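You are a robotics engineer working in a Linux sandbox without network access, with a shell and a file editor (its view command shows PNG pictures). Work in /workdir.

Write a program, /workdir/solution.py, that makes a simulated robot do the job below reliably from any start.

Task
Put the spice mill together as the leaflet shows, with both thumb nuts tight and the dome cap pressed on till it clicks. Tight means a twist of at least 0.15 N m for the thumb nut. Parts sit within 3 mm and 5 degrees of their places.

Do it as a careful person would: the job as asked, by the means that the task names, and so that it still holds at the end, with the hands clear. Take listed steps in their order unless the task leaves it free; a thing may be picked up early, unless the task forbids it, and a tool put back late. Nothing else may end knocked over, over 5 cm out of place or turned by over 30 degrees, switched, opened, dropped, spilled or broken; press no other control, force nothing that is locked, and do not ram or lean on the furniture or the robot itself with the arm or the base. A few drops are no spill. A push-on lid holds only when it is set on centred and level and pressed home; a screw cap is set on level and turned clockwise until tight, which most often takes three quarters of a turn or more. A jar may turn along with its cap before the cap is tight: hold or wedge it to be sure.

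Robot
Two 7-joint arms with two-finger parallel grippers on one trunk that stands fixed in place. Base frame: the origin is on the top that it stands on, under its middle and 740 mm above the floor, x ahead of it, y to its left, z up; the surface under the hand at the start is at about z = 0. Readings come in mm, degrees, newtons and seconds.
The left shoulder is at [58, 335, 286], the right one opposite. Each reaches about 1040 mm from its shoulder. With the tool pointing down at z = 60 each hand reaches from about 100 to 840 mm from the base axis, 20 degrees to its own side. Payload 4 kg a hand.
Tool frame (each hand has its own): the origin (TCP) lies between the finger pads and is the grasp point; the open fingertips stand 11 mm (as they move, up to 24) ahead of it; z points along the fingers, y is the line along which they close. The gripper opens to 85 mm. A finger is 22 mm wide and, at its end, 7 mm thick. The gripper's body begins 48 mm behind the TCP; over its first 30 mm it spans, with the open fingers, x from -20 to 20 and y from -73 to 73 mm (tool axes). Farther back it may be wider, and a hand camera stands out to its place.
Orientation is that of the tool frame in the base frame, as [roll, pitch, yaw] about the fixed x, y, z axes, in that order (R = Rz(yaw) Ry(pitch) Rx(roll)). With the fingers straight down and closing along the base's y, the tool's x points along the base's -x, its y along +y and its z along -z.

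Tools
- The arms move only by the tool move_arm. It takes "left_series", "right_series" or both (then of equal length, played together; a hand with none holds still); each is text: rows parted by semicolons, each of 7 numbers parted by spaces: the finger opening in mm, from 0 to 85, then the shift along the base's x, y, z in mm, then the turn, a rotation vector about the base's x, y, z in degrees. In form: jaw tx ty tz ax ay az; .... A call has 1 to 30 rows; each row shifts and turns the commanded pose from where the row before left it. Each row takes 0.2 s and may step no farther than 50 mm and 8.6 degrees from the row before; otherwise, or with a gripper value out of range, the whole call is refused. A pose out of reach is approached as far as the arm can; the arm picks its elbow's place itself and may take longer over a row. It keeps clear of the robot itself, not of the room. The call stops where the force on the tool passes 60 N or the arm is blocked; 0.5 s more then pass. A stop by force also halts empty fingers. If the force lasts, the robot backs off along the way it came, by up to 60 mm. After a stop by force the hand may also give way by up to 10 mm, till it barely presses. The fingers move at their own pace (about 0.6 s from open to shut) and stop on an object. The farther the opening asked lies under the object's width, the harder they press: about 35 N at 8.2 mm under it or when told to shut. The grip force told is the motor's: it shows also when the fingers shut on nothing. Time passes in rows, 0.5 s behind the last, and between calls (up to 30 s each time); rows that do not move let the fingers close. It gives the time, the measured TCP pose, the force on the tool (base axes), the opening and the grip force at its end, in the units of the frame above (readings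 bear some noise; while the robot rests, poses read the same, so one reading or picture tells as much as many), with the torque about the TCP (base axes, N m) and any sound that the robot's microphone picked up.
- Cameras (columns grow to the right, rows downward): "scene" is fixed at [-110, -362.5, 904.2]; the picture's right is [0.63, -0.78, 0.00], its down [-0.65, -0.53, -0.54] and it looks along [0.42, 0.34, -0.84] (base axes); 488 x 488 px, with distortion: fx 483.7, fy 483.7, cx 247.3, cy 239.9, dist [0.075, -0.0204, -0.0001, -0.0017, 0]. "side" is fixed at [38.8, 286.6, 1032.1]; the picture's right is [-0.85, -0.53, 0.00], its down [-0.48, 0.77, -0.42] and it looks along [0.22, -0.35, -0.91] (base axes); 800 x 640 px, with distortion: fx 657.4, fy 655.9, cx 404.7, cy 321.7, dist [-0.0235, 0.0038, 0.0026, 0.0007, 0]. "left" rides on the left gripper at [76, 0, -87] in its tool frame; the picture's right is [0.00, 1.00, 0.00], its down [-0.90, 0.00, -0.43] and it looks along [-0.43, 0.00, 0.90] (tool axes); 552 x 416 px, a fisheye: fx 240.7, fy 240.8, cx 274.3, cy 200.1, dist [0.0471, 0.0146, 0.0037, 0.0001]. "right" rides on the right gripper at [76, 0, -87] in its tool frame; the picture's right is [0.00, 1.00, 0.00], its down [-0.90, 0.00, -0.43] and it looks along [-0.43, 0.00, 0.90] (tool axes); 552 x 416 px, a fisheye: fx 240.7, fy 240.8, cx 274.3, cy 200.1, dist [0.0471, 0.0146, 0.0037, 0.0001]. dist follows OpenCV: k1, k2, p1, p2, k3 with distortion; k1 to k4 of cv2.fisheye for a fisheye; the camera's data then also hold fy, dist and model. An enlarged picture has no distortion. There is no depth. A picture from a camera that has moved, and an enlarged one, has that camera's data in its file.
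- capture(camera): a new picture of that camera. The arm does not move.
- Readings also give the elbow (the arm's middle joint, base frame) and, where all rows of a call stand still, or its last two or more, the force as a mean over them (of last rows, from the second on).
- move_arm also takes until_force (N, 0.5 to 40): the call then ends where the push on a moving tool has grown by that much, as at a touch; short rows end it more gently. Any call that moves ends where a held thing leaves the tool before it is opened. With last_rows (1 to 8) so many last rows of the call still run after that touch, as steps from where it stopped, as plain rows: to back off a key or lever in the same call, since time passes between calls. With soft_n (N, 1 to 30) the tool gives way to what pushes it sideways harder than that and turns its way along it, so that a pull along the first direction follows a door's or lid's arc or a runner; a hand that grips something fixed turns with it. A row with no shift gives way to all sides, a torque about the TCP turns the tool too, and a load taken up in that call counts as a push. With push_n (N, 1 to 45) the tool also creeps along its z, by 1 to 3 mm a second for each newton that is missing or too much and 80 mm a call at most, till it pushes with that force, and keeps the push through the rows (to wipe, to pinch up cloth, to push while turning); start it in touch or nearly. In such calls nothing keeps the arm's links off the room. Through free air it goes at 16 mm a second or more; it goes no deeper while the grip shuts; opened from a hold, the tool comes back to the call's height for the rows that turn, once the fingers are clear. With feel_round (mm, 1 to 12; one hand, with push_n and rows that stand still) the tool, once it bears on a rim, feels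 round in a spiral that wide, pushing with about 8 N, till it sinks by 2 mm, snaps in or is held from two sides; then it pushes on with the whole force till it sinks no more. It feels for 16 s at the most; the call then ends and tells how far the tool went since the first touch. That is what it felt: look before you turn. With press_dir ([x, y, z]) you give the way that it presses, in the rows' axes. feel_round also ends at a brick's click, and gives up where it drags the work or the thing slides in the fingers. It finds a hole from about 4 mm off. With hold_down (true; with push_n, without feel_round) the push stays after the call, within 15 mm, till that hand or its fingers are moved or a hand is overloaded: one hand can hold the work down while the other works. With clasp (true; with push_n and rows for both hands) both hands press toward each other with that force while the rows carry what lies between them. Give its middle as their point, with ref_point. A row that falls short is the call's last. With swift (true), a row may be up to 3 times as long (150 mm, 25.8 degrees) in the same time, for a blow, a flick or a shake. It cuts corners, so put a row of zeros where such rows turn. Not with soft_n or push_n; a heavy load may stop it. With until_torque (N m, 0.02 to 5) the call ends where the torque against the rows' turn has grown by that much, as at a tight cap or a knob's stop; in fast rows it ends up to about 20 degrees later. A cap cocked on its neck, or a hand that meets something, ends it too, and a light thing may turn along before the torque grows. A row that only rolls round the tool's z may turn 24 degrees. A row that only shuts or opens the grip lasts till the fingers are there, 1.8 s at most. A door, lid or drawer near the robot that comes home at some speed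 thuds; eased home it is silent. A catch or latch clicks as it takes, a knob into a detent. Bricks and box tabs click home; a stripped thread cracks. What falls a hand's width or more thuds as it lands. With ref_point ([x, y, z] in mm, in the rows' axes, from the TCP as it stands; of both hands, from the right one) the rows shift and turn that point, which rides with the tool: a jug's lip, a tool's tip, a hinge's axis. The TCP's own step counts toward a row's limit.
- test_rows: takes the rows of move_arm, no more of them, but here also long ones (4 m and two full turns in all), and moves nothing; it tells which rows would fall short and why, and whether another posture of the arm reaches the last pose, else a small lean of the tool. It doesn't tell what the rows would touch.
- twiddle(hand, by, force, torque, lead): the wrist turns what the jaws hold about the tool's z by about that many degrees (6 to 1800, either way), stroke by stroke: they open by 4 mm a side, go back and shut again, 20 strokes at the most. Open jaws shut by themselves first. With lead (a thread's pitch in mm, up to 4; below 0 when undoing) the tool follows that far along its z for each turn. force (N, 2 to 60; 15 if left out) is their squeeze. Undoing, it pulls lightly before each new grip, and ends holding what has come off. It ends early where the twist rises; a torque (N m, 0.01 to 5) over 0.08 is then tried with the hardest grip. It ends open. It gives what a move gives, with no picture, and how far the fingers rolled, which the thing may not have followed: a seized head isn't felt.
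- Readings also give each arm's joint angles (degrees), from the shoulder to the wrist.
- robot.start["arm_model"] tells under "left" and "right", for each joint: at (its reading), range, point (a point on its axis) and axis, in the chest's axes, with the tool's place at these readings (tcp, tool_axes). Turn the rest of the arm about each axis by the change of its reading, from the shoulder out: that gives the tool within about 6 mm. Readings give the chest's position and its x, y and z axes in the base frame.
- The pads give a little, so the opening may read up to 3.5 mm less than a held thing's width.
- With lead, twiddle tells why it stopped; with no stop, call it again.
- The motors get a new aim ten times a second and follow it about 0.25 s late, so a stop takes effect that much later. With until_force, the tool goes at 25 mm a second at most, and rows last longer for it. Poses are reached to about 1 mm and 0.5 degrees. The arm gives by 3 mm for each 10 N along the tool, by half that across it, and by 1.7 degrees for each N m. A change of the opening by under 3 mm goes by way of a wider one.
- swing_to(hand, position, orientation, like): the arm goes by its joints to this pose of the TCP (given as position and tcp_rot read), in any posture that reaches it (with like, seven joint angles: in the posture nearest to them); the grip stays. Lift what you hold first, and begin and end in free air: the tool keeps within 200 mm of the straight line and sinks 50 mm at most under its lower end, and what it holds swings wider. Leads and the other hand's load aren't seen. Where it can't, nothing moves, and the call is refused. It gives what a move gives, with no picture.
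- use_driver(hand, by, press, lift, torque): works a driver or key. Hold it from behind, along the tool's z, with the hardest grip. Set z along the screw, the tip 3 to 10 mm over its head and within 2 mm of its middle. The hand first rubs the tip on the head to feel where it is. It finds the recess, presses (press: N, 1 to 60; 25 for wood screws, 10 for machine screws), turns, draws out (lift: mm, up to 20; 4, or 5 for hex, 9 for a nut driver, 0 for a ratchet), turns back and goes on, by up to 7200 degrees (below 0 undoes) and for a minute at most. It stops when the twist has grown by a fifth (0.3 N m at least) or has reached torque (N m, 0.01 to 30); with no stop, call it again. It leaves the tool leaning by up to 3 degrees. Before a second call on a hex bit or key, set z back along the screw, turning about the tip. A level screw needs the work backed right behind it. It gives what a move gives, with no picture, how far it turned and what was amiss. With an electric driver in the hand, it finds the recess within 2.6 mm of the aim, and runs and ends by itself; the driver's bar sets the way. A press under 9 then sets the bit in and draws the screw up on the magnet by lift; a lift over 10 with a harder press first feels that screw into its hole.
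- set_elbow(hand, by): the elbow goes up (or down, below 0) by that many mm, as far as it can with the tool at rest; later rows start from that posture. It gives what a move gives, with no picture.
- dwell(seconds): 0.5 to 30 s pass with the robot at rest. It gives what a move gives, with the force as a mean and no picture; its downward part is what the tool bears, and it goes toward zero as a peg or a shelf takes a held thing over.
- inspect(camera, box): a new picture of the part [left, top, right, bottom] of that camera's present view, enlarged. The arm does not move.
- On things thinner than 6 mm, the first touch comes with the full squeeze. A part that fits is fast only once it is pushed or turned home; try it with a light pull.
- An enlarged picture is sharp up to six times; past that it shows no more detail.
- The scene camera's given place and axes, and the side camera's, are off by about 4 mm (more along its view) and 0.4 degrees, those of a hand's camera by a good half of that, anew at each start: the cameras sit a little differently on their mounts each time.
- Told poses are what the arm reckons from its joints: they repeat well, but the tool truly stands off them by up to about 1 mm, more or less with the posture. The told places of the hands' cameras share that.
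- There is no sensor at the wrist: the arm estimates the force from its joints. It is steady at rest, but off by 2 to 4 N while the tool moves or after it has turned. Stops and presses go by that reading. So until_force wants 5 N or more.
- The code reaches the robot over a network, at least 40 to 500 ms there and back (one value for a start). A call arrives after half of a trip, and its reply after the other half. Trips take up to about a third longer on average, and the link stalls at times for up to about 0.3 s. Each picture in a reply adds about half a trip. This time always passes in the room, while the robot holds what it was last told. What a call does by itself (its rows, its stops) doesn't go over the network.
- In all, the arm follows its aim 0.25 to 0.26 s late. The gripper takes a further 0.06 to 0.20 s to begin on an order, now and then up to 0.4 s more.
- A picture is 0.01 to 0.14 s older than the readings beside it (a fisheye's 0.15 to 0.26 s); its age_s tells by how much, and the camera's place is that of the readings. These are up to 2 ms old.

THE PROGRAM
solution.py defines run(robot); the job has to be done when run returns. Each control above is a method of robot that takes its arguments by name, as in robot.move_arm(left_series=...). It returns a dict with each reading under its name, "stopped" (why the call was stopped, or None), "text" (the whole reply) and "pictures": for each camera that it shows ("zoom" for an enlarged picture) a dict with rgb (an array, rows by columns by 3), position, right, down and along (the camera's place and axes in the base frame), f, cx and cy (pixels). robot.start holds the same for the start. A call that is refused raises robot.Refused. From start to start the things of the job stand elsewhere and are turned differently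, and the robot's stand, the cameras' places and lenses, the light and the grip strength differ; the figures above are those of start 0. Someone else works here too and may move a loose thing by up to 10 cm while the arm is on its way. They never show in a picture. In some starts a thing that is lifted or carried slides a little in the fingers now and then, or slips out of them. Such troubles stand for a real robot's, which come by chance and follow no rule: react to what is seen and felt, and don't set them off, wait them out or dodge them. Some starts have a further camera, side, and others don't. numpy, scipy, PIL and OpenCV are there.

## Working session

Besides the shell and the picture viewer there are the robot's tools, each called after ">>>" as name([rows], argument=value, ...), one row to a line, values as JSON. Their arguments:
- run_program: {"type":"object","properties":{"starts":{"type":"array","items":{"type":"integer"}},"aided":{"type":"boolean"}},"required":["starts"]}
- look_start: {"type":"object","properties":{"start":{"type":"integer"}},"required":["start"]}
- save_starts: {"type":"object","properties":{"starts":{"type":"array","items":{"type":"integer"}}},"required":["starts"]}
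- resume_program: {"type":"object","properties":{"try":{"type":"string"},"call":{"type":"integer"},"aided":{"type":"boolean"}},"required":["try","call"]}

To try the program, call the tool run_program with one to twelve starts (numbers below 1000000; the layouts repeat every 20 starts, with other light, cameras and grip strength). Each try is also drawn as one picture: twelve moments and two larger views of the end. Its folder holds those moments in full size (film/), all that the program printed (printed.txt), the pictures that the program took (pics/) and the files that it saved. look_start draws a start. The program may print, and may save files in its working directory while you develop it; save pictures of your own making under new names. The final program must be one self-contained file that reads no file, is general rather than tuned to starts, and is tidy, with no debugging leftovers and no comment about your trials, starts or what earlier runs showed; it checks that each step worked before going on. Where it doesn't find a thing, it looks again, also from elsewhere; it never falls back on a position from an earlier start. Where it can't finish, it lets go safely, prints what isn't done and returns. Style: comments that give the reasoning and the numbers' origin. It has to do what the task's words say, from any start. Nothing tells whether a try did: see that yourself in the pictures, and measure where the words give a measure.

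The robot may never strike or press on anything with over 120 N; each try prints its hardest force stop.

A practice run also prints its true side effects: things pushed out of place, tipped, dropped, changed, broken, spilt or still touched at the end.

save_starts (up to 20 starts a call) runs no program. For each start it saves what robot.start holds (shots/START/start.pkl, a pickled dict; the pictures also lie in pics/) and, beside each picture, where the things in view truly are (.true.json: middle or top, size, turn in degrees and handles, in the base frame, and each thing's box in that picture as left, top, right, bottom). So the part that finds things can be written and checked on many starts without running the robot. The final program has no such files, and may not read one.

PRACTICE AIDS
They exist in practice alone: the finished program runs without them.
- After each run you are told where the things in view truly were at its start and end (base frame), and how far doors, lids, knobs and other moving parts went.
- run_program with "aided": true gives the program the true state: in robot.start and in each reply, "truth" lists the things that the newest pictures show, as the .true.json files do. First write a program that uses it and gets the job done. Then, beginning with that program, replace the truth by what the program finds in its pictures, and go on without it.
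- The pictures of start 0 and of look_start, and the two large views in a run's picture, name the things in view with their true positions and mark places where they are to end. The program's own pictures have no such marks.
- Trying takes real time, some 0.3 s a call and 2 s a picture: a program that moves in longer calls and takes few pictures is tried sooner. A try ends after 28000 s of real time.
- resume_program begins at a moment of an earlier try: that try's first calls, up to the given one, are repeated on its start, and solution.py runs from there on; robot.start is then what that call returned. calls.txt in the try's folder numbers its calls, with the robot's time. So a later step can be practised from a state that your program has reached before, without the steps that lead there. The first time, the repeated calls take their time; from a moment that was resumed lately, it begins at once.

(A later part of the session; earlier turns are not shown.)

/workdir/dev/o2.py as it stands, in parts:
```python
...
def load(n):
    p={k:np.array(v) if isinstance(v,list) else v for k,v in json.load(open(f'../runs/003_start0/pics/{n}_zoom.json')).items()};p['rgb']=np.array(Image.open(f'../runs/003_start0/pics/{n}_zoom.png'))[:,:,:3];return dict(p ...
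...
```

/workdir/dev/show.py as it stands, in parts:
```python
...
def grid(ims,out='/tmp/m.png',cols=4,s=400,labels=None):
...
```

```bash
cd /workdir && cat src/50_arm.py src/60_room.py
```

```text
# ----------------------------------------------------------------------------
# One arm: its kinematics, its moves and its camera.
# ----------------------------------------------------------------------------

WRIST_TO_TCP = 309.5
TOUCH = 6.0  # N; the force estimate is off by up to 4 N while the arm moves


class Setback(Exception):
    """Something didn't go as planned; the step is begun again from what can be seen."""


def downward(x, y, z, yaw=0.0):
    """The tool pointing straight down, its camera side toward `yaw`."""
    return shift(x, y, z) @ turn(z=yaw) @ turn(x=180)


def yaw_of(tools):
    """The `yaw` of tool poses, once they are leant back to point straight down."""
    return np.degrees(np.arctan2(tools[..., 1, 0] + tools[..., 0, 1], tools[..., 0, 0] - tools[..., 1, 1]))


class Arm:
    def __init__(self, robot, side):
        self.robot, self.side = robot, side
        model = robot.start["arm_model"][side]
        chest = pose(robot.start["chest position"], np.array(robot.start["chest axes"]).T)
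        self.joint_points = apply(chest, model["point"])
        self.joint_axes = unit(np.array(model["axis"]) @ chest[:3, :3].T)
        self.joint_zero, self.limits = np.array(model["at"]), np.array(model["range"])
        self.tool_zero = chest @ pose(model["tcp"], Rotation.from_matrix(np.array(model["tool_axes"]).T).as_matrix())
        self.read(robot.start)
        self.aim, self.jaw = self.tool.copy(), min(round(self.width), 85)
        self.lens = robot.start["pictures"][side]
        self.mount = inverse(self.tool) @ camera_pose(self.lens)
        self.table_tone = None
        self.load = None
        # Home is high up straight ahead of the shoulder, with the elbow up and every roll joint in mid range.
        self.shoulder = np.r_[self.joint_points[0, :2], chest[2, 3]]
        self.home = downward(self.shoulder[0] + 370, self.shoulder[1], 330)
        self.home_joints = self.follow(np.array([0, 9, 0, 93, 0, 78, 0.0]), self.home)

    def read(self, reply):
        self.tool = pose(reply[self.side + "_position"],
                         Rotation.from_euler("xyz", reply[self.side + "_tcp_rot"], degrees=True).as_matrix())
        self.joints = np.array(reply[self.side + "_joint angles"])
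        self.width = reply[self.side + "_grip_width"]
        self.reply = reply

    def forward(self, joints):
        """The tool's pose, and a point and an axis for each joint."""
        R, t, points, axes = np.eye(3), np.zeros(3), np.empty((7, 3)), np.empty((7, 3))
        for k, angle in enumerate(joints - self.joint_zero):
            points[k], axes[k] = R @ self.joint_points[k] + t, R @ self.joint_axes[k]
            Q = rotation(axes[k] * angle)
            R, t = Q @ R, Q @ (t - points[k]) + points[k]
        return pose(t, R) @ self.tool_zero, points, axes

    def follow(self, joints, target):
        """The joints at a nearby pose. Like the robot's own controller, this takes the least joint motion."""
        for _ in range(8):
            tool, points, axes = self.forward(joints)
            move, spin = step_between(tool, target)
            if norm(move) < 1 and norm(spin) < 0.3:
                return joints
            jacobian = np.vstack([np.cross(axes, tool[:3, 3] - points).T / 1000, axes.T])
            error = np.r_[move / 1000, np.radians(spin)]
            joints = joints + np.degrees(jacobian.T @ np.linalg.solve(jacobian @ jacobian.T + 1e-6 * np.eye(6), error))
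        return None

    def links(self, joints):
        """Points along the upper arm, the forearm and the hand."""
        tool, points, _ = self.forward(joints)
        knots = [self.shoulder, points[3], apply(tool, -WRIST_TO_TCP * Z), apply(tool, -120 * Z)]
        return np.vstack([np.linspace(a, b, 8) for a, b in zip(knots, knots[1:])])

    def span(self, tools):
        """From the shoulder to the wrist, for an array of tool poses."""
        return tools[..., :3, 3] - WRIST_TO_TCP * tools[..., :3, 2] - self.shoulder

    def strain(self, tools):
        """A cost for an array of tool poses: small for an easy posture, infinite for one out of reach."""
        span = self.span(tools)
        length = norm(span, axis=-1)
        tilt = np.degrees(np.arccos(np.clip(-tools[..., 2, 2], -1, 1)))
        roll = np.abs(wrap(yaw_of(tools) - np.degrees(np.arctan2(span[..., 1], span[..., 0]))))
        cost = (tilt / 12) ** 2 + (roll / 80) ** 2 + ((length - 480) / 190) ** 4
        # The elbow's range puts the wrist 245 to 735 mm from the shoulder.
        return np.where((length > 262) & (length < 710) & (tilt < 58) & (roll < 150), cost, np.inf)

    def move(self, *targets, jaw=None, speed=160, rest=0, **options):
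        """Go straight from target to target at `speed` mm a second. True if a stop that was asked for ended it."""
        self.jaw = self.jaw if jaw is None else jaw
        poses = [self.aim]
        for target in targets or [self.aim]:
            poses += poses_between(poses[-1], target, speed * 0.2, 8.4)
        poses += poses[-1:] * rest
        for k in range(0, len(poses) - 1, 30):
            some = poses[k:k + 31]
            rows = [np.r_[self.jaw, np.concatenate(step_between(a, b))] for a, b in zip(some, some[1:])]
            series = "; ".join(" ".join(f"{value:.3f}" for value in row) for row in rows)
            self.read(self.robot.move_arm(**{self.side + "_series": series}, **options))
            stopped, short = self.reply["stopped"], "out of reach" in self.reply["text"]
            self.aim = self.tool.copy() if stopped or short or "push_n" in options else some[-1]
            if self.load and self.width < max(1.5, self.load.width - 7):
                name, self.load = self.load.name, None
                raise Setback(f"the {name} slipped out of the fingers")
            if stopped and "as was asked" in stopped:
                return True
            if stopped or short:
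                raise Setback(f"the {self.side} arm didn't get there: {stopped or 'out of reach'}")
        return False

    def settle(self, target):
        """Take out the half millimetre by which friction leaves the tool off its aim; gives what had to be added."""
        for _ in range(3):
            move, spin = step_between(self.tool, target)
            if norm(move[:2]) < 0.15 and abs(move[2]) < 0.5:
                break
            self.move(pose(self.aim[:3, 3] + move, rotation(spin / 2) @ self.aim[:3, :3]), rest=1)
        return self.aim[:3, 3] - target[:3, 3]

    def swing_home(self):
        """Go home by the joints, which also undoes the twist that the elbow gathers over many moves."""
        self.read(self.robot.swing_to(hand=self.side, position=self.home[:3, 3].tolist(), orientation=[180, 0, 0],
                                      like=self.home_joints.tolist()))
        self.aim = self.home.copy()

    def zoom(self, points):
        """An enlarged picture that holds the points. Under 92 pixels a box shows no more detail."""
        pixels = project(self.lens, self.tool @ self.mount, points)
        size = np.array(np.shape(self.lens["rgb"])[1::-1])
        half = min(max(np.ptp(pixels, axis=0).max() / 2, 46), size.min() / 2)
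        middle = np.clip((pixels.min(0) + pixels.max(0)) / 2, half, size - half)
        box = [int(round(v)) for v in (*(middle - half), *(middle + half))]
        return self.robot.inspect(camera=self.side, box=box)["pictures"]["zoom"]

    def calibrate(self):
        """The camera sits some millimetres off its told place; the finger pads in its view tell by how much."""
        sights = []
        for opening, strips in PAD_STRIPS.items():
            self.move(jaw=opening, rest=3)
            sights.append((View(self.zoom(apply(self.tool, 1.3 * strips.hull)), self.mount), strips))
        T, found = np.eye(4), 0.0
        for start in (shift(x, y) for x in (0, -3, 3) for y in (0, -2.5, 2.5)):
            T, found = max((T, found), fit(sights, start, self.mount, [3, 3, 4, 0.3, 0.3, 0.3], 3), key=lambda f: f[1])
        self.mount = inverse(fit(sights, T, self.mount, [9, 9, 9, 0.6, 0.6, 0.6], 1)[0]) @ self.mount


# ----------------------------------------------------------------------------
# The table: what is known to be where, and how to get about between it.
# ----------------------------------------------------------------------------

class Thing:
    """A part and its pose: in the base frame when loose, in the box's when fitted, in the tool's when held."""

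    def __init__(self, name, T, width=None):
        self.name, self.shape, self.pose, self.width = name, SHAPES[name], T, width

    @property
    def middle(self):
        return apply(self.pose, self.shape.centre)


class Room:
    def __init__(self, robot):
        self.arms = [Arm(robot, "left"), Arm(robot, "right")]
        self.fixtures = [(TRUNK, np.eye(4))] + [(COLUMN, shift(*arm.shoulder[:2])) for arm in self.arms]
        self.table = np.array([(-200.0, -800.0), (900.0, 800.0)])  # two corners; walls stand behind it and to its left
        self.loose, self.fitted = [], []

    def known(self, name):
        return next((thing for thing in self.loose if thing.name == name), None)

    @property
    def box(self):
        return self.known("box")

    def other(self, arm):
        return self.arms[arm is self.arms[0]]

    def bodies(self, without=()):
        bodies = self.fixtures + [(thing.shape, thing.pose) for thing in self.loose if thing not in without]
        return bodies + [(thing.shape, self.box.pose @ thing.pose) for thing in self.fitted
                         if self.box and thing not in without]

    def screens(self, arm, without=()):
        """All that may stand in the way of that arm's camera."""
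        screens = self.bodies(without) + [(hand_shape(min(round(a.width), 85)), a.tool) for a in self.arms]
        if arm.load and arm.load not in without:
            screens.append((arm.load.shape, arm.tool @ arm.load.pose))
        return screens

    def look(self, arm, points, without=()):
        return View(arm.zoom(points), arm.tool @ arm.mount, self.screens(arm, without), arm.table_tone)


class Space:
    """What one arm has to keep clear of, while the other one waits at home."""

    def __init__(self, room, arm, without=()):
        other = room.other(arm)
        self.arm, self.walls, self.other_links = arm, room.table[1], other.links(other.home_joints)
        self.cloud = np.vstack([apply(T, shape.cloud)
                                for shape, T in room.bodies(without) + [(hand_shape(NARROW), other.home)]])

    def gap(self, shape, T):
        """The distance (up to 30 mm) from a body to the nearest thing other than the table."""
        near = self.cloud[((self.cloud - apply(T, shape.centre)) ** 2).sum(1) < (shape.radius + 30) ** 2]
        near = apply(inverse(T), near)
        near = near[((near > shape.low - 30) & (near < shape.high + 30)).all(1)]
        to_wall = (self.walls - apply(T, shape.hull)[:, :2].max(0)).min()
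        return min(30, to_wall, shape.distance(near).min() if len(near) else 30)

    def is_free(self, tool, opening, load, margin):
        """Whether the hand and its load keep that margin to everything, the table included."""
        bodies = [(hand_shape(round(opening)), tool)] + ([(load.shape, tool @ load.pose)] if load else [])
        return all(min(apply(T, shape.hull)[:, 2].min(), self.gap(shape, T)) >= margin for shape, T in bodies)

    def walk(self, joints, poses):
        """The joints after going through the poses, or None if a joint, a wall or the other arm is in the way."""
        arm = self.arm
        for a, b in zip([arm.forward(joints)[0]] + poses, poses):
            for T in poses_between(a, b, 45, 12):
                joints = arm.follow(joints, T)
                if joints is None or (joints < arm.limits[:, 0] + 2).any() or (joints > arm.limits[:, 1] - 2).any():
                    return None
                links = arm.links(joints)  # they are about 100 mm thick
                if (links[:, :2] > self.walls - 75).any() or cdist(links, self.other_links).min() < 115:
                    return None
        return joints

    def route(self, joints, start, end, opening, load=None):
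        """Tool poses that sweep round the arm's column from start to end, lifted over whatever stands between."""
        arm = self.arm

        def polar(T, near_roll):
            out, yaw = T[:3, 3] - arm.shoulder, yaw_of(T)
            lean = rotation_vector(T @ inverse(downward(0, 0, 0, yaw)))
            yaw = heading(arm.span(T)) + near_roll + wrap(yaw - heading(arm.span(T)) - near_roll)
            return np.r_[norm(out[:2]), heading(out), yaw, lean]

        a, b = polar(start, -joints[6]), polar(end, 0)
        length = max(math.hypot(b[0] - a[0], math.radians(b[1] - a[1]) * max(a[0], b[0])), 2 * norm(b[2:] - a[2:]))
        count = math.ceil(length / 16) + 2
        # A part is carried no higher than it must be; an empty hand stays up.
        level = (min if load else max)(start[2, 3], end[2, 3])
        poses = []
        for radius, azimuth, yaw, *lean in np.linspace(a, b, count):
            x, y, _ = arm.shoulder + radius * rotation(azimuth * Z) @ X
            T = shift(x, y, level) @ turn(*lean) @ downward(0, 0, 0, yaw)
            while T[2, 3] < 420 and not (norm(arm.span(T)) > 260 and self.is_free(T, opening, load, 18)):
                T = shift(z=10) @ T
            poses.append(T)
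        heights, along = np.array([T[2, 3] for T in poses]), np.linspace(0, length, count)
        heights[[0, -1]] = np.maximum(heights[[0, -1]], (start[2, 3], end[2, 3]))
        ramped = (heights - np.maximum(np.abs(along[:, None] - along) - 16, 0)).max(1)
        return [shift(z=z - T[2, 3]) @ T for z, T in zip(ramped, poses)] + [end]

    def vantage(self, tool, point, height, opening, load=None):
        """A free pose, turned like `tool` if that can be, with the camera as straight over the point as it can be.

        Seen from straight above and with the same turn of the hand, errors of height and of the mount drop out.
        """
        level = downward(0, 0, 0, yaw_of(tool))
        for axes, back, up in itertools.product((level, tool), (0, 35, 70), (0, 20, 45, 75, 110)):
            eye = point + (height + up) * Z + back * level[:3, 0]
            T = pose(eye - axes[:3, :3] @ self.arm.mount[:3, 3], axes)
            sight = apply(inverse(T @ self.arm.mount), point)
            in_view = -0.7 < sight[1] / sight[2] < 0 < sight[2]  # between the picture's top and the fingertips
            if in_view and self.arm.strain(T) < np.inf and self.is_free(T, opening, load, 20):
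                return T
        return tool @ shift(z=-70)


def go(room, arm, target, jaw=None):
    """Take a hand, with what it holds, to a pose in free air. The other arm is sent home first."""
    go_home(room, room.other(arm))
    space = Space(room, arm)
    poses = space.route(arm.joints, arm.aim, target, min(max(arm.width, jaw or 0), 85), arm.load)
    if space.walk(arm.joints, poses) is None:
        raise Setback(f"the {arm.side} arm has no way there")
    arm.move(*poses[:-2:2], *poses[-2:], jaw=jaw, rest=2)


def go_home(room, arm):
    if norm(arm.aim - arm.home) > 0.01:
        space = Space(room, arm)
        poses = space.route(arm.joints, arm.aim, arm.home, min(arm.width, 85), arm.load)
        if space.walk(arm.joints, poses) is None:
            arm.move(shift(z=max(0, 330 - arm.aim[2, 3])) @ arm.aim)
        else:
            arm.move(*poses[:-1:2], arm.home)
        if np.abs(arm.joints - arm.home_joints).max() > 6:
            arm.swing_home()


def look_from_above(room, point, height, arms=None, lean=np.zeros(3)):
    """Bring a camera over the point (off to the side by `lean`), with the hand that gets there most easily."""
    options = []
    for arm in arms or room.arms:
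        for yaw in range(0, 360, 30) if not lean.any() else [heading(lean) + side for side in (-90, -45, 45, 90)]:
            T = downward(*(point + lean + height * Z), yaw) @ pose(-arm.mount[:3, 3])
            options.append((arm.strain(T) + norm(T - arm.aim) / 200, arm, T))
    for cost, arm, T in sorted(options, key=first):
        if cost < np.inf and Space(room, arm).is_free(T, min(arm.width, 85), arm.load, 20):
            go(room, arm, T)
            return arm
    raise Setback("no camera can get a view there")
```

```bash
cd /workdir && cat src/70_survey.py dev/e7.py dev/spy.py dev/core.py dev/show.py
```

```text
# ----------------------------------------------------------------------------
# Finding things: wide pictures tell where the table isn't bare, enlarged ones what lies there.
# ----------------------------------------------------------------------------

CELL = 2.5
FLOOR_PLAN = np.stack(np.meshgrid(np.arange(-200, 900, CELL), np.arange(-800, 800, CELL), [0], indexing="ij"), -1)[:, :, 0]
KIT = ["box", "holder", "drawer", "ring", "spindle", "hopper", "bridge", "nut", "nut", "collar", "crank", "cap"]
# In enlarged pictures a part's own shape reaches a likelihood of 0.5 to 0.9, and a wrong one seldom 0.45.
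LIKELY, SURE = 0.36, 0.68


def missing(room):
    names = list(KIT)
    for thing in room.loose + room.fitted + [arm.load for arm in room.arms if arm.load]:
        names.remove(thing.name)
    return names


def wide_view(room, arm):
    view = View(arm.robot.capture(camera=arm.side)["pictures"][arm.side], arm.tool @ arm.mount, room.screens(arm))
    if arm.table_tone is None:  # most of what lies under the camera is bare table
        under = norm(FLOOR_PLAN[..., :2] - view.eye[:2] + (60, 0), axis=-1) < 200
        arm.table_tone = np.median(sample(view.tone, view.project(FLOOR_PLAN))[under & from_above(view, ~view.covered())], 0)
    view.table_tone = arm.table_tone
    return view


def from_above(view, mask):
    """A mask of a picture, laid on the table's plane."""
    pixels = view.project(FLOOR_PLAN)
    in_lens = norm(pixels - view.size / 2, axis=-1) < 0.47 * view.size[0]
    return (sample(np.float32(mask), pixels) > 0.5) & view.shows(pixels) & in_lens


def find_furniture(room, views):
    """The table reaches as far as its wood shows; the leaflet's foot is a 420 mm wide notch in that wood."""
    wood = np.any([from_above(view, (view.likeness("table") > 0.5) & ~view.covered()) for view in views], axis=0)
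    labels, _ = ndimage.label(ndimage.binary_opening(wood, iterations=4))
    cells = FLOOR_PLAN[labels == np.bincount(labels[labels > 0]).argmax()]
    room.table[1], room.table[0, 1] = cells[:, :2].max(0), cells[:, 1].min()
    notch = np.zeros((33, 185), np.float32)  # in cells: 20 mm of wood before and beside 60 mm of the foot
    notch[8:, 8:-8] = -1
    _, _, _, (column, row) = cv2.minMaxLoc(cv2.matchTemplate(np.float32(wood), notch - notch.mean(), cv2.TM_CCORR))
    foot = pose(FLOOR_PLAN[row + 8, column + 92])
    T, found = fit([(view, LEAFLET) for view in views], foot @ LEAFLET_LEAN, foot, [20, 20, 0, 0, 0, 6], 20)
    room.fixtures.append((LEAFLET, T))


def identify(view, names, spot, reach):
    """The likeliest (likelihood, name, pose) for what lies at a spot. Likely sizes and upright poses go first."""
    names = sorted(set(names), key=lambda name: abs(math.log(norm(SHAPES[name].high[:2]) / reach)))
    best = (0.0, None, None)
    for name, lean in [(name, (0, 0, 0)) for name in names] + [(n, lean) for n in names for lean in RESTS.get(n, [])]:
        if best[0] > (0.52 if any(lean) and len(names) > 2 else SURE + 0.2 * any(lean)):
            break
        score, T = recognise(view, name, ways_to_lie(name, lean, spot), reach)
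        best = max(best, (score, name, T), key=first)
    return best


def scan(room, arm, view, radius):
    """Enlarge each unexplained patch within `radius` of the point under the camera, nearest first."""
    odd = view.likeness("table") < 0.5
    distance = norm(FLOOR_PLAN[..., :2] - view.eye[:2], axis=-1)
    untried = ((FLOOR_PLAN[..., :2] > room.table[0] + 8) & (FLOOR_PLAN[..., :2] < room.table[1] - 8)).all(-1)
    while missing(room):
        view.screens = room.screens(arm)
        labels, count = ndimage.label(ndimage.binary_opening(from_above(view, odd & ~view.covered()) & untried))
        patches = [(distance[labels == k].mean(), labels == k)
                   for k, cells in enumerate(np.bincount(labels.ravel())) if k and cells * CELL ** 2 > 80]
        if not patches or min(patches, key=first)[0] > radius:
            return
        patch = min(patches, key=first)[1]
        spot = (FLOOR_PLAN[patch].min(0) + FLOOR_PLAN[patch].max(0)) / 2
        reach = np.ptp(FLOOR_PLAN[patch], axis=0).max() / 2 + 10
        score = 0.0
        if reach < 190:
            score, name, T = identify(room.look(arm, around(spot, reach + 35)), missing(room), spot, reach)
        if score > LIKELY:
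            room.loose.append(Thing(name, T))
        else:
            untried &= ~patch


def lookouts(room):
    """Poses from which the hands' cameras, 420 mm up, together see all of the table."""
    for arm in room.arms:
        yield arm, arm.home @ turn(y=12)
    for arm in room.arms:
        side = np.sign(arm.shoulder[1])
        yield arm, downward(300, 130 * side, 330)
        yield arm, downward(130, 150 * side, 330)


def survey(room, name=None, near=None):
    """Look over the table till that part (or every part) is found: at first steeply down, then also far out."""
    places = list(lookouts(room))
    if near is not None:
        places.sort(key=lambda place: norm(place[1][:2, 3] + (50, 0) - near[:2]))
    for radius, (arm, T) in itertools.product((270, 900), places):
        if name not in missing(room) and (name or not missing(room)):
            break
        go(room, arm, T, jaw=None if arm.load else NARROW)
        scan(room, arm, wide_view(room, arm), radius)


def find_front(room):
    """From above the box looks the same both ways round. Its front is the side with the dark opening."""
    box = room.box
    out = min((box.pose[:3, 1], -box.pose[:3, 1]), key=lambda out: norm((box.middle + 170 * out)[:2] - (300, 0)))
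    arm = look_from_above(room, box.middle, 260, lean=170 * out)
    view = room.look(arm, around(box.middle, 85), [box])
    _, box.pose = recognise(view, "box", [box.pose, box.pose @ turn(z=180)], 8)
    facing = box.pose @ turn(z=180 * (box.pose[:3, 1] @ out > 0))
    middle, sides = (np.median(sample(view.tone, view.project(apply(facing, [[(x, -46, 33) for x in xs]])))[0], 0)
                     for xs in (range(-20, 21, 5), (-48, -42, -36, 36, 42, 48)))
    box.pose = facing @ turn(z=180 * (norm(middle - sides) < 0.25))


import sys;sys.path.insert(0,'/workdir/dev')
from spy import *
def run(robot):
    robot=Spy(robot);t0=time.process_time()
    room=Room(robot)
    for arm in room.arms:
        arm.move(shift(z=380-arm.aim[2,3])@arm.aim,pose(arm.home[:3,3]+50*Z,arm.aim))
    for arm in room.arms:
        arm.swing_home();m=arm.mount;arm.calibrate();log('CAL',*step_between(m,arm.mount))
    views=[]
    for arm,T in list(lookouts(room))[:2]:
        arm.move(T,rest=2);views.append(wide_view(room,arm))
    find_furniture(room,views)
    log('TABLE',room.table.ravel(),room.fixtures[-1][1][:3,3])
    global identify
    idn=identify
    def identify(view,names,spot,reach):
        t=time.process_time();r=idn(view,names,spot,reach);log('ID',spot[:2],reach,round(r[0],2),r[1],r[1] and round(tilt_of(r[2])),'%.1fs'%(time.process_time()-t));return r
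    survey(room)
    find_front(room)
    for t in room.loose:
        tr=min((x for x in robot.truth if NAMES.get(x['name'])==t.name),key=lambda x:norm(x['centre']-t.middle))
        log('FOUND',t.name,np.round(t.middle-tr['centre'],1),round(wrap(heading(t.pose[:3,0])-tr['yaw'],PERIOD.get(t.name,.1))))
    log('MISSING',missing(room),[x['centre'] for x in robot.truth if x['name']in('leaflet','spindle holder')],time.process_time()-t0)
    robot.save()
import pickle,time,re
import numpy as np
def log(*a):
    with open('log.txt','a') as f: print(*a,file=f)
NAMES={'wooden mill box':'box','little mill drawer':'drawer','grinding ring':'ring','grinding spindle':'spindle','brass hopper':'hopper','bearing bridge':'bridge','steel collar':'collar','mill crank':'crank','thumb nut':'nut','dome cap':'cap','spindle holder':'holder'}
np.set_printoptions(precision=2,suppress=True,linewidth=200)
class Spy:
    """logs every call of the robot"""
    def __init__(s,robot): s._r=robot;s.start=robot.start;s.Refused=robot.Refused;s.n=0;s.last=robot.start;s.truth=robot.start.get('truth');s.pics={}
    def save(s): pickle.dump(dict(start=s.start,pics=s.pics),open('D.pkl','wb'))
    def __getattr__(s,name):
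        def call(**k):
            s.n+=1
            try: r=getattr(s._r,name)(**k)
            except s.Refused as e: log(s.n,name,'REFUSED',e);raise
            s.truth=r.get('truth',s.truth)
            if name in('inspect','capture'): log(s.n,name,k);s.pics[s.n]=dict(r,camera=k['camera'],last=s.last);return r
            s.last=r
            if name=='dwell': return r
            if name=='test_rows': log(s.n,name,r['text']);return r
            sides=[k['hand']] if 'hand' in k else [h for h in('left','right') if h+'_series' in k] or ['left','right']
            o={a:b for a,b in k.items() if not a.endswith('series') and a not in('hand','like','position','orientation')}
            ex=[l for l in r['text'].split('\n') if not l.startswith(('t:','left_','right_','chest','left joints allow','right joints allow','stops so far','hardest press of'))]
            for h in sides:
                f=lambda v:','.join(f'{x:g}' for x in v)
                log(s.n,name[:2],h[0],' '.join(f'{a}={b}' for a,b in o.items()),'t%.0f'%r['t'],f(r[h+'_position']),f(r[h+'_tcp_rot']),'F'+f(r[h+'_wrist_force']),'Mz%g'%r[h+'_moment'][2],'w%g/%.0f'%(r[h+'_grip_width'],r[h+'_grip_force']),' / '.join(ex).replace('the force on the tool changed by as much as was asked','FORCE').replace("the commanded pose now lies on the row's",'..'),'| q',f([round(x) for x in r[h+'_joint angles']]))
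            return r
        return call
import glob
from show import *
for f in sorted(glob.glob('/workdir/src/[1-4]*.py')): exec(compile(open(f).read(),f,'exec'))
def overlay(v,items,crop=True,s=480,gamma=.75):
    im=(255*(v.rgb/255.)**gamma).astype(np.uint8)
    px=[v.project(apply(T,v.outline(sh,T)[:,:3])) for sh,T in items]
    a=np.vstack(px+[np.zeros((0,2))])
    if crop and len(a):
        c=(a.min(0)+a.max(0))/2;h=np.ptp(a,axis=0).max()*.58+4
    else: c=v.size/2;h=v.size.max()/2
    k=s/2/h;M=np.array([[k,0,s/2-k*c[0]],[0,k,s/2-k*c[1]]])
    im=cv2.warpAffine(im,M,(s,s),flags=cv2.INTER_CUBIC)
    for p,col in zip(px,[(0,255,0),(255,0,255),(0,255,255),(255,0,0)]*9):
        for x,y in p*k+M[:,2]:
            if 0<=x<s-1 and 0<=y<s-1: im[int(round(y)),int(round(x))]=col
    return im
import pickle,numpy as np,cv2
np.set_printoptions(precision=2,suppress=True,linewidth=200)
def grid(ims,out='/tmp/m.png',cols=4,s=400,labels=None):
    o=[]
    for i,im in enumerate(ims):
        k=s/max(im.shape[:2]);a=cv2.resize(im,None,fx=k,fy=k,interpolation=cv2.INTER_AREA if k<1 else cv2.INTER_CUBIC)
        if a.ndim==2:a=np.dstack([a]*3)
        a=np.ascontiguousarray(a[:s,:s])
        if labels is not None: cv2.putText(a,str(labels[i]),(5,16),0,.5,(255,0,0),1)
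        o.append(a)
    h=max(a.shape[0] for a in o);w=max(a.shape[1] for a in o)
    o=[np.pad(a,((0,h-a.shape[0]),(0,w-a.shape[1]),(0,0))) for a in o]
    while len(o)%cols:o.append(o[0]*0)
    cv2.imwrite(out,np.vstack([np.hstack(o[k:k+cols]) for k in range(0,len(o),cols)])[:,:,::-1])
```

```bash
cd /workdir && ls runs/012_start0 runs/012_start0/pics | head -60; cat runs/012_start0/log.txt | cut -c1-200 | head -60; cat runs/012_start0/pics/*zoom.json | head -c 1500
```

```text
runs/012_start0:
calls.txt
film
film.png
log.txt
pics
printed.txt
solution.py

runs/012_start0/pics:
000_left.json
000_left.png
000_right.json
000_right.png
000_scene.json
000_scene.png
000_side.json
000_side.png
006_zoom.json
006_zoom.png
008_zoom.json
008_zoom.png
012_zoom.json
012_zoom.png
014_zoom.json
014_zoom.png
017_left.json
017_left.png
019_right.json
019_right.png
022_left.json
022_left.png
023_zoom.json
023_zoom.png
025_zoom.json
025_zoom.png
026_zoom.json
026_zoom.png
028_zoom.json
028_zoom.png
1 mo l  t2 429.8,329.6,380 -179.9,0,180 F0.1,-1.7,0 Mz0.08 w85.2/0  | q -48,16,-63,83,14,89,165
2 mo r  t4 429.8,-330.4,380.2 179.8,0.2,179.9 F1,0.5,-0.8 Mz-0.1 w85.2/0  | q -55,29,-89,83,29,95,149
3 sw l  t13 429.9,330,330.5 179.9,0,0 F0.7,-2.1,1 Mz0 w85.2/0  | q -4,9,-4,93,0,79,0
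4 mo l  t14 429.8,330,330.4 179.9,0,0 F0.9,-1.6,0.8 Mz-0.02 w85.2/0  | q -4,9,-4,93,0,79,0
5 inspect {'camera': 'left', 'box': [103, 72, 446, 416]}
6 mo l  t16 429.8,330,330.3 179.9,0,0 F1.2,-1.7,0.5 Mz-0.01 w8/0  | q -4,9,-4,93,0,79,0
7 inspect {'camera': 'left', 'box': [228, 195, 320, 287]}
CAL [-2.02  1.93 -3.26] [-0.01  0.04  0.37]
8 sw r  t25 430.3,-329.9,329.6 -179.9,0.1,-0.1 F-0.5,-0.9,-4.2 Mz0.12 w85.2/0  | q -4,9,-4,93,0,79,0
9 mo r  t26 430.3,-329.9,329.6 -179.9,0.1,-0.1 F0,-1.2,-4.5 Mz0.14 w85.2/0  | q -4,9,-4,93,0,79,0
10 inspect {'camera': 'right', 'box': [105, 75, 446, 416]}
11 mo r  t29 430.3,-329.9,329.5 -179.9,0.1,-0.1 F-0.2,-0.7,-4.4 Mz0.12 w8.5/0  | q -4,9,-4,93,0,79,0
12 inspect {'camera': 'right', 'box': [229, 193, 321, 285]}
CAL [-2.37  0.96  0.59] [-0.15  0.03  0.91]
13 mo l  t30 429.8,329.8,330.3 179.8,-11.9,0.1 F1.5,-2.9,1.6 Mz0.01 w8/0  | q -4,0,-4,103,0,65,0
14 capture {'camera': 'left'}
15 mo r  t32 429.8,-330,330.3 179.9,-12.1,0.1 F-0.6,-0.9,-5.6 Mz0.1 w8.5/0  | q -4,0,-4,104,0,64,0
16 capture {'camera': 'right'}
TABLE [-200.  -570.   692.5  650. ] [490.31  38.54   3.  ]
17 mo r  t34 430.2,-330,330.2 180,0,0 F-0.9,-0.4,-5.4 Mz0.21 w8.5/0  | q -4,9,-4,93,1,78,-1
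18 mo l  t35 429.8,329.8,330.3 179.8,-11.8,0.1 F1.6,-2,1.4 Mz-0.07 w8/0  | q -4,0,-4,103,0,65,0
19 capture {'camera': 'left'}
20 inspect {'camera': 'left', 'box': [287, 98, 379, 190]}
ID [482.5 220. ] 17.5 0.58 collar 85 2.6s
21 inspect {'camera': 'left', 'box': [287, 98, 379, 190]}
ID [482.5 220. ] 17.5 0.52 ring 90 4.8s
22 inspect {'camera': 'left', 'box': [256, 172, 348, 264]}
ID [342.5  276.25] 18.75 0.33 box 0 4.0s
23 inspect {'camera': 'left', 'box': [261, 17, 395, 150]}
{"position": [505.3, 330.2, 416.3], "right": [-0.0008, -1.0, 0.0032], "down": [-0.9027, 0.002, 0.4303], "along": [-0.4303, -0.0026, -0.9027], "f": 246.9, "cx": 275.4, "cy": 186.6, "age_s": 0.179}{"position": [505.3, 330.2, 416.3], "right": [-0.0007, -1.0, 0.0032], "down": [-0.9027, 0.002, 0.4303], "along": [-0.4303, -0.0026, -0.9027], "f": 1375.4, "cx": 277.6, "cy": 30.1, "age_s": 0.165}{"position": [505.9, -329.9, 416.8], "right": [-0.0017, -1.0, 0.0001], "down": [-0.9021, 0.0015, 0.4316], "along": [-0.4316, 0.0006, -0.9021], "f": 248.9, "cx": 273.0, "cy": 183.5, "age_s": 0.174}{"position": [505.9, -329.9, 416.7], "right": [-0.0018, -1.0, 0.0001], "down": [-0.9021, 0.0016, 0.4316], "along": [-0.4316, 0.0006, -0.9021], "f": 1377.1, "cx": 271.7, "cy": 41.9, "age_s": 0.161}{"position": [486.1, 330.3, 429.8], "right": [0.0004, -1.0, 0.0054], "down": [-0.9719, 0.0008, 0.2355], "along": [-0.2355, -0.0054, -0.9719], "f": 1273.6, "cx": -67.2, "cy": 604.4, "age_s": 0.182}{"position": [486.1, 330.3, 429.8], "right": [0.0004, -1.0, 0.0054], "down": [-0.9719, 0.0008, 0.2356], "along": [-0.2355, -0.0054, -0.9719], "f": 1273.6, "cx": -67.2, "cy": 604.4, "age_s": 0.176}{"position": [486.1, 330.3, 429.8], "right": [0.0004, -1.0, 0.0054], "down": [-0.9719, 0.0008, 0.2356], "along": [-0.2356, -0.0054, -0.9719], "f":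 1384.0, "cx": 107.3, "cy": 166.3, "age_s": 0.176}{"position": [486.1, 330.3, 429.8], "right": [0.0004, -1.0, 0.0054], "down": [-0.9719, 0.0008, 0.2355], "along": [-0.2355, -0.0054
```

View /workdir/start0/pics/000_side.png

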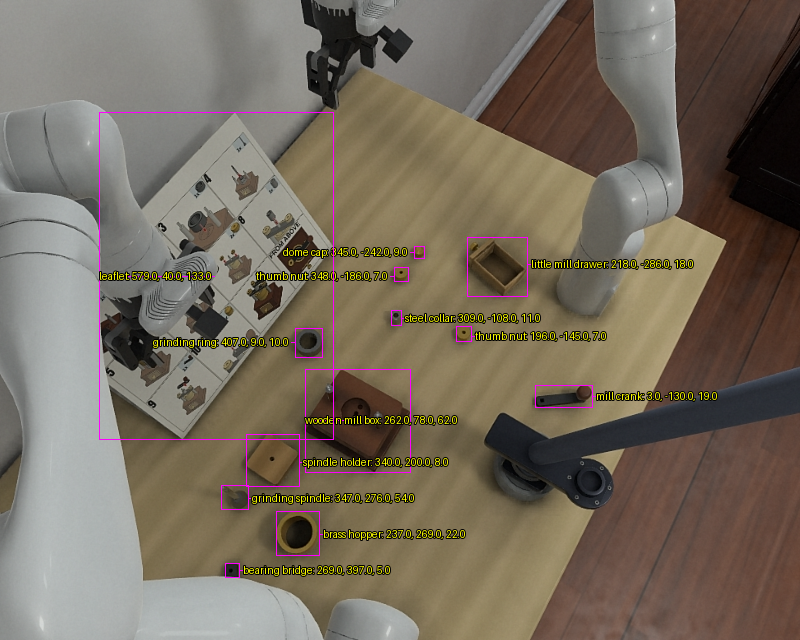

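```bash
cd /workdir/dev && cat > /tmp/a.py <<'E'
import sys;sys.path.insert(0,'/workdir/dev')
from show import *
d='/workdir/runs/012_start0/pics/'
n=['006_zoom','008_zoom','014_zoom','022_left','019_right','023_zoom','026_zoom','028_zoom']
grid([cv2.imread(d+x+'.png')[:,:,::-1] for x in n],labels=n,s=450)
E
python /tmp/a.py
```

```text
(no output)
```

View /tmp/m.png

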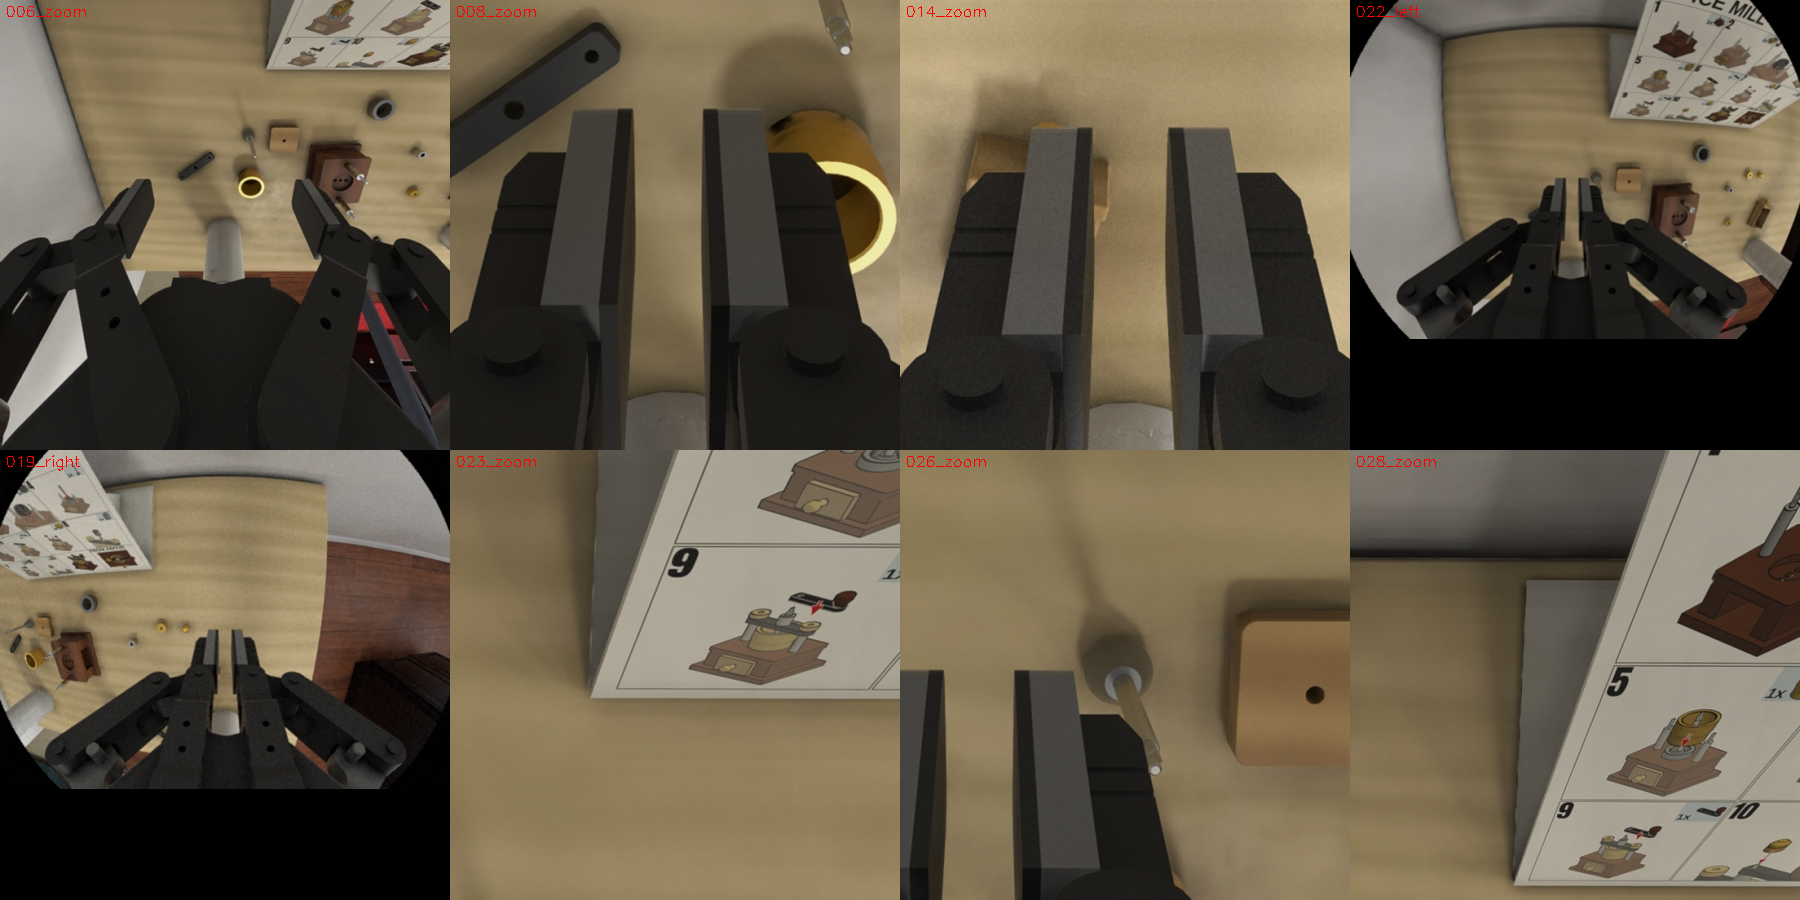

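```bash
cd /workdir/dev && sed -n 1,14p lay.py; cat > /tmp/a.py <<'E'
import json,glob,numpy as np
for s in range(20):
    T={}
    for f in glob.glob(f'/workdir/shots/{s}/pics/*.true.json'):
        j=json.load(open(f));j=j if isinstance(j,list) else j.get('things',j)
        for t in j: T[(t['name'],tuple(t['centre']))]=t
    if s==0: print([t for t in T.values() if t['name'] in('leaflet','mill crank')])
    print(s,[(t['name'][:8],t['centre'],t['yaw']) for t in T.values() if t['name'] in('leaflet','wooden mill box','grinding spindle','spindle holder')],[(t['name'],t.get('tilt')) for t in T.values() if t.get('tilt',0)>1],len(T))
E
python /tmp/a.py
```

```text
import json,glob,pickle,numpy as np,cv2
def truth(s):
    T={}
    for f in glob.glob(f'/workdir/shots/{s}/pics/*.true.json'):
        for t in json.load(open(f))['things']: T[(t['name'],tuple(t['centre']))]=t
    return list(T.values())
if __name__=='__main__':
    ims=[];k=.36
    P=lambda x,y:(int((540-y)*k),int((700-x)*k))
    for s in range(20):
        im=np.full((int(800*k),int(1060*k),3),255,np.uint8)
        cv2.circle(im,P(0,0),int(45*k),(0,0,0),-1)
        for g in(1,-1):cv2.circle(im,P(60,g*330),int(46*k),(150,150,150),-1)
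        for t in truth(s):
[{'name': 'mill crank', 'centre': [3.0, -130.0, 19.0], 'size': [84.0, 23.0, 38.0], 'yaw': -142.0, 'tilt': 0, 'foot_top_z': [0.0, 38.0], 'box': [103, -79, 135, -55]}, {'name': 'leaflet', 'centre': [579.0, 40.0, 133.0], 'size': [420.0, 193.0, 265.0], 'yaw': -90.0, 'tilt': 0, 'foot_top_z': [0.0, 265.0], 'box': [48, 164, 352, 344]}]
0 [('wooden m', [262.0, 78.0, 62.0], 2.0), ('grinding', [347.0, 276.0, 54.0], 31.0), ('leaflet', [579.0, 40.0, 133.0], -90.0), ('spindle ', [340.0, 200.0, 8.0], -90.0)] [] 13
1 [('wooden m', [166.0, -12.0, 62.0], -46.0), ('grinding', [262.0, 284.0, 54.0], 47.0), ('leaflet', [579.0, -10.0, 133.0], -90.0), ('spindle ', [340.0, 150.0, 8.0], -90.0)] [] 13
2 [('wooden m', [210.0, -109.0, 62.0], -88.0), ('grinding', [455.0, 216.0, 54.0], -27.0), ('leaflet', [629.0, -10.0, 133.0], -90.0), ('spindle ', [390.0, 150.0, 8.0], -90.0)] [] 13
3 [('wooden m', [228.0, 67.0, 62.0], 109.0), ('grinding', [260.0, -58.0, 54.0], -106.0), ('leaflet', [529.0, 90.0, 133.0], -90.0), ('spindle ', [290.0, 250.0, 8.0], -90.0)] [] 13
4 [('wooden m', [335.0, 0.0, 62.0], -86.0), ('grinding', [286.0, 104.0, 15.0], -178.0), ('leaflet', [579.0, -10.0, 133.0], -90.0), ('spindle ', [262.0, 190.0, 8.0], -86.0)] [('grinding spindle', 88)] 13
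5 [('wooden m', [192.0, 103.0, 62.0], -15.0), ('grinding', [479.0, 485.0, 54.0], 126.0), ('leaflet', [620.0, 12.0, 133.0], -89.0), ('spindle ', [390.0, 250.0, 8.0], -90.0)] [] 13
6 [('wooden m', [365.0, -44.0, 62.0], 41.0), ('grinding', [401.0, 84.0, 54.0], -116.0), ('spindle ', [390.0, 150.0, 8.0], -90.0), ('leaflet', [596.0, -44.0, 133.0], -92.0)] [] 13
7 [('wooden m', [297.0, 27.0, 62.0], 8.0), ('grinding', [242.0, 134.0, 54.0], 151.0), ('spindle ', [390.0, 150.0, 8.0], -90.0), ('leaflet', [608.0, -24.0, 133.0], -87.0)] [] 13
8 [('wooden m', [301.0, -29.0, 62.0], 95.0), ('grinding', [422.0, 142.0, 54.0], -77.0), ('leaflet', [579.0, 40.0, 133.0], -90.0), ('spindle ', [340.0, 200.0, 8.0], -90.0)] [] 13
9 [('wooden m', [403.0, -64.0, 62.0], 65.0), ('grinding', [339.0, 83.0, 54.0], 2.0), ('spindle ', [390.0, 150.0, 8.0], -90.0), ('leaflet', [608.0, -33.0, 133.0], -93.0)] [] 13
10 [('wooden m', [341.0, -2.0, 62.0], -13.0), ('grinding', [479.0, 419.0, 54.0], -6.0), ('leaflet', [564.0, 101.0, 133.0], -87.0), ('spindle ', [340.0, 250.0, 8.0], -90.0)] [] 13
11 [('wooden m', [380.0, 2.0, 62.0], -83.0), ('grinding', [385.0, 296.0, 54.0], -172.0), ('leaflet', [629.0, 40.0, 133.0], -90.0), ('spindle ', [390.0, 200.0, 8.0], -90.0)] [] 13
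12 [('wooden m', [368.0, 27.0, 62.0], -90.0), ('grinding', [141.0, 164.0, 54.0], 44.0), ('leaflet', [625.0, 53.0, 133.0], -90.0), ('spindle ', [390.0, 200.0, 8.0], -90.0)] [] 13
13 [('wooden m', [404.0, 132.0, 62.0], 15.0), ('grinding', [210.0, 262.0, 54.0], 25.0), ('leaflet', [626.0, 93.0, 133.0], -90.0), ('spindle ', [390.0, 250.0, 8.0], -90.0)] [] 13
14 [('wooden m', [347.0, -22.0, 62.0], -106.0), ('grinding', [222.0, 226.0, 54.0], -176.0), ('leaflet', [567.0, -83.0, 133.0], -91.0), ('spindle ', [340.0, 150.0, 8.0], -90.0)] [] 13
15 [('wooden m', [265.0, -169.0, 62.0], 68.0), ('grinding', [315.0, -8.0, 54.0], 17.0), ('leaflet', [579.0, -60.0, 133.0], -90.0), ('spindle ', [340.0, 100.0, 8.0], -90.0)] [] 13
16 [('wooden m', [362.0, 80.0, 62.0], 149.0), ('grinding', [472.0, 312.0, 54.0], -169.0), ('spindle ', [390.0, 250.0, 8.0], -90.0), ('leaflet', [616.0, 84.0, 133.0], -90.0)] [] 13
17 [('wooden m', [248.0, 42.0, 62.0], 21.0), ('grinding', [242.0, 267.0, 54.0], 153.0), ('leaflet', [579.0, 40.0, 133.0], -90.0), ('spindle ', [340.0, 200.0, 8.0], -90.0)] [] 13
18 [('wooden m', [377.0, 104.0, 62.0], -90.0), ('grinding', [384.0, 208.0, 54.0], -108.0), ('leaflet', [616.0, 109.0, 133.0], -88.0), ('spindle ', [390.0, 300.0, 8.0], -90.0)] [] 13
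19 [('wooden m', [365.0, 21.0, 62.0], -98.0), ('grinding', [473.0, 112.0, 54.0], 152.0), ('spindle ', [390.0, 150.0, 8.0], -90.0), ('leaflet', [616.0, -49.0, 133.0], -88.0)] [] 13
```

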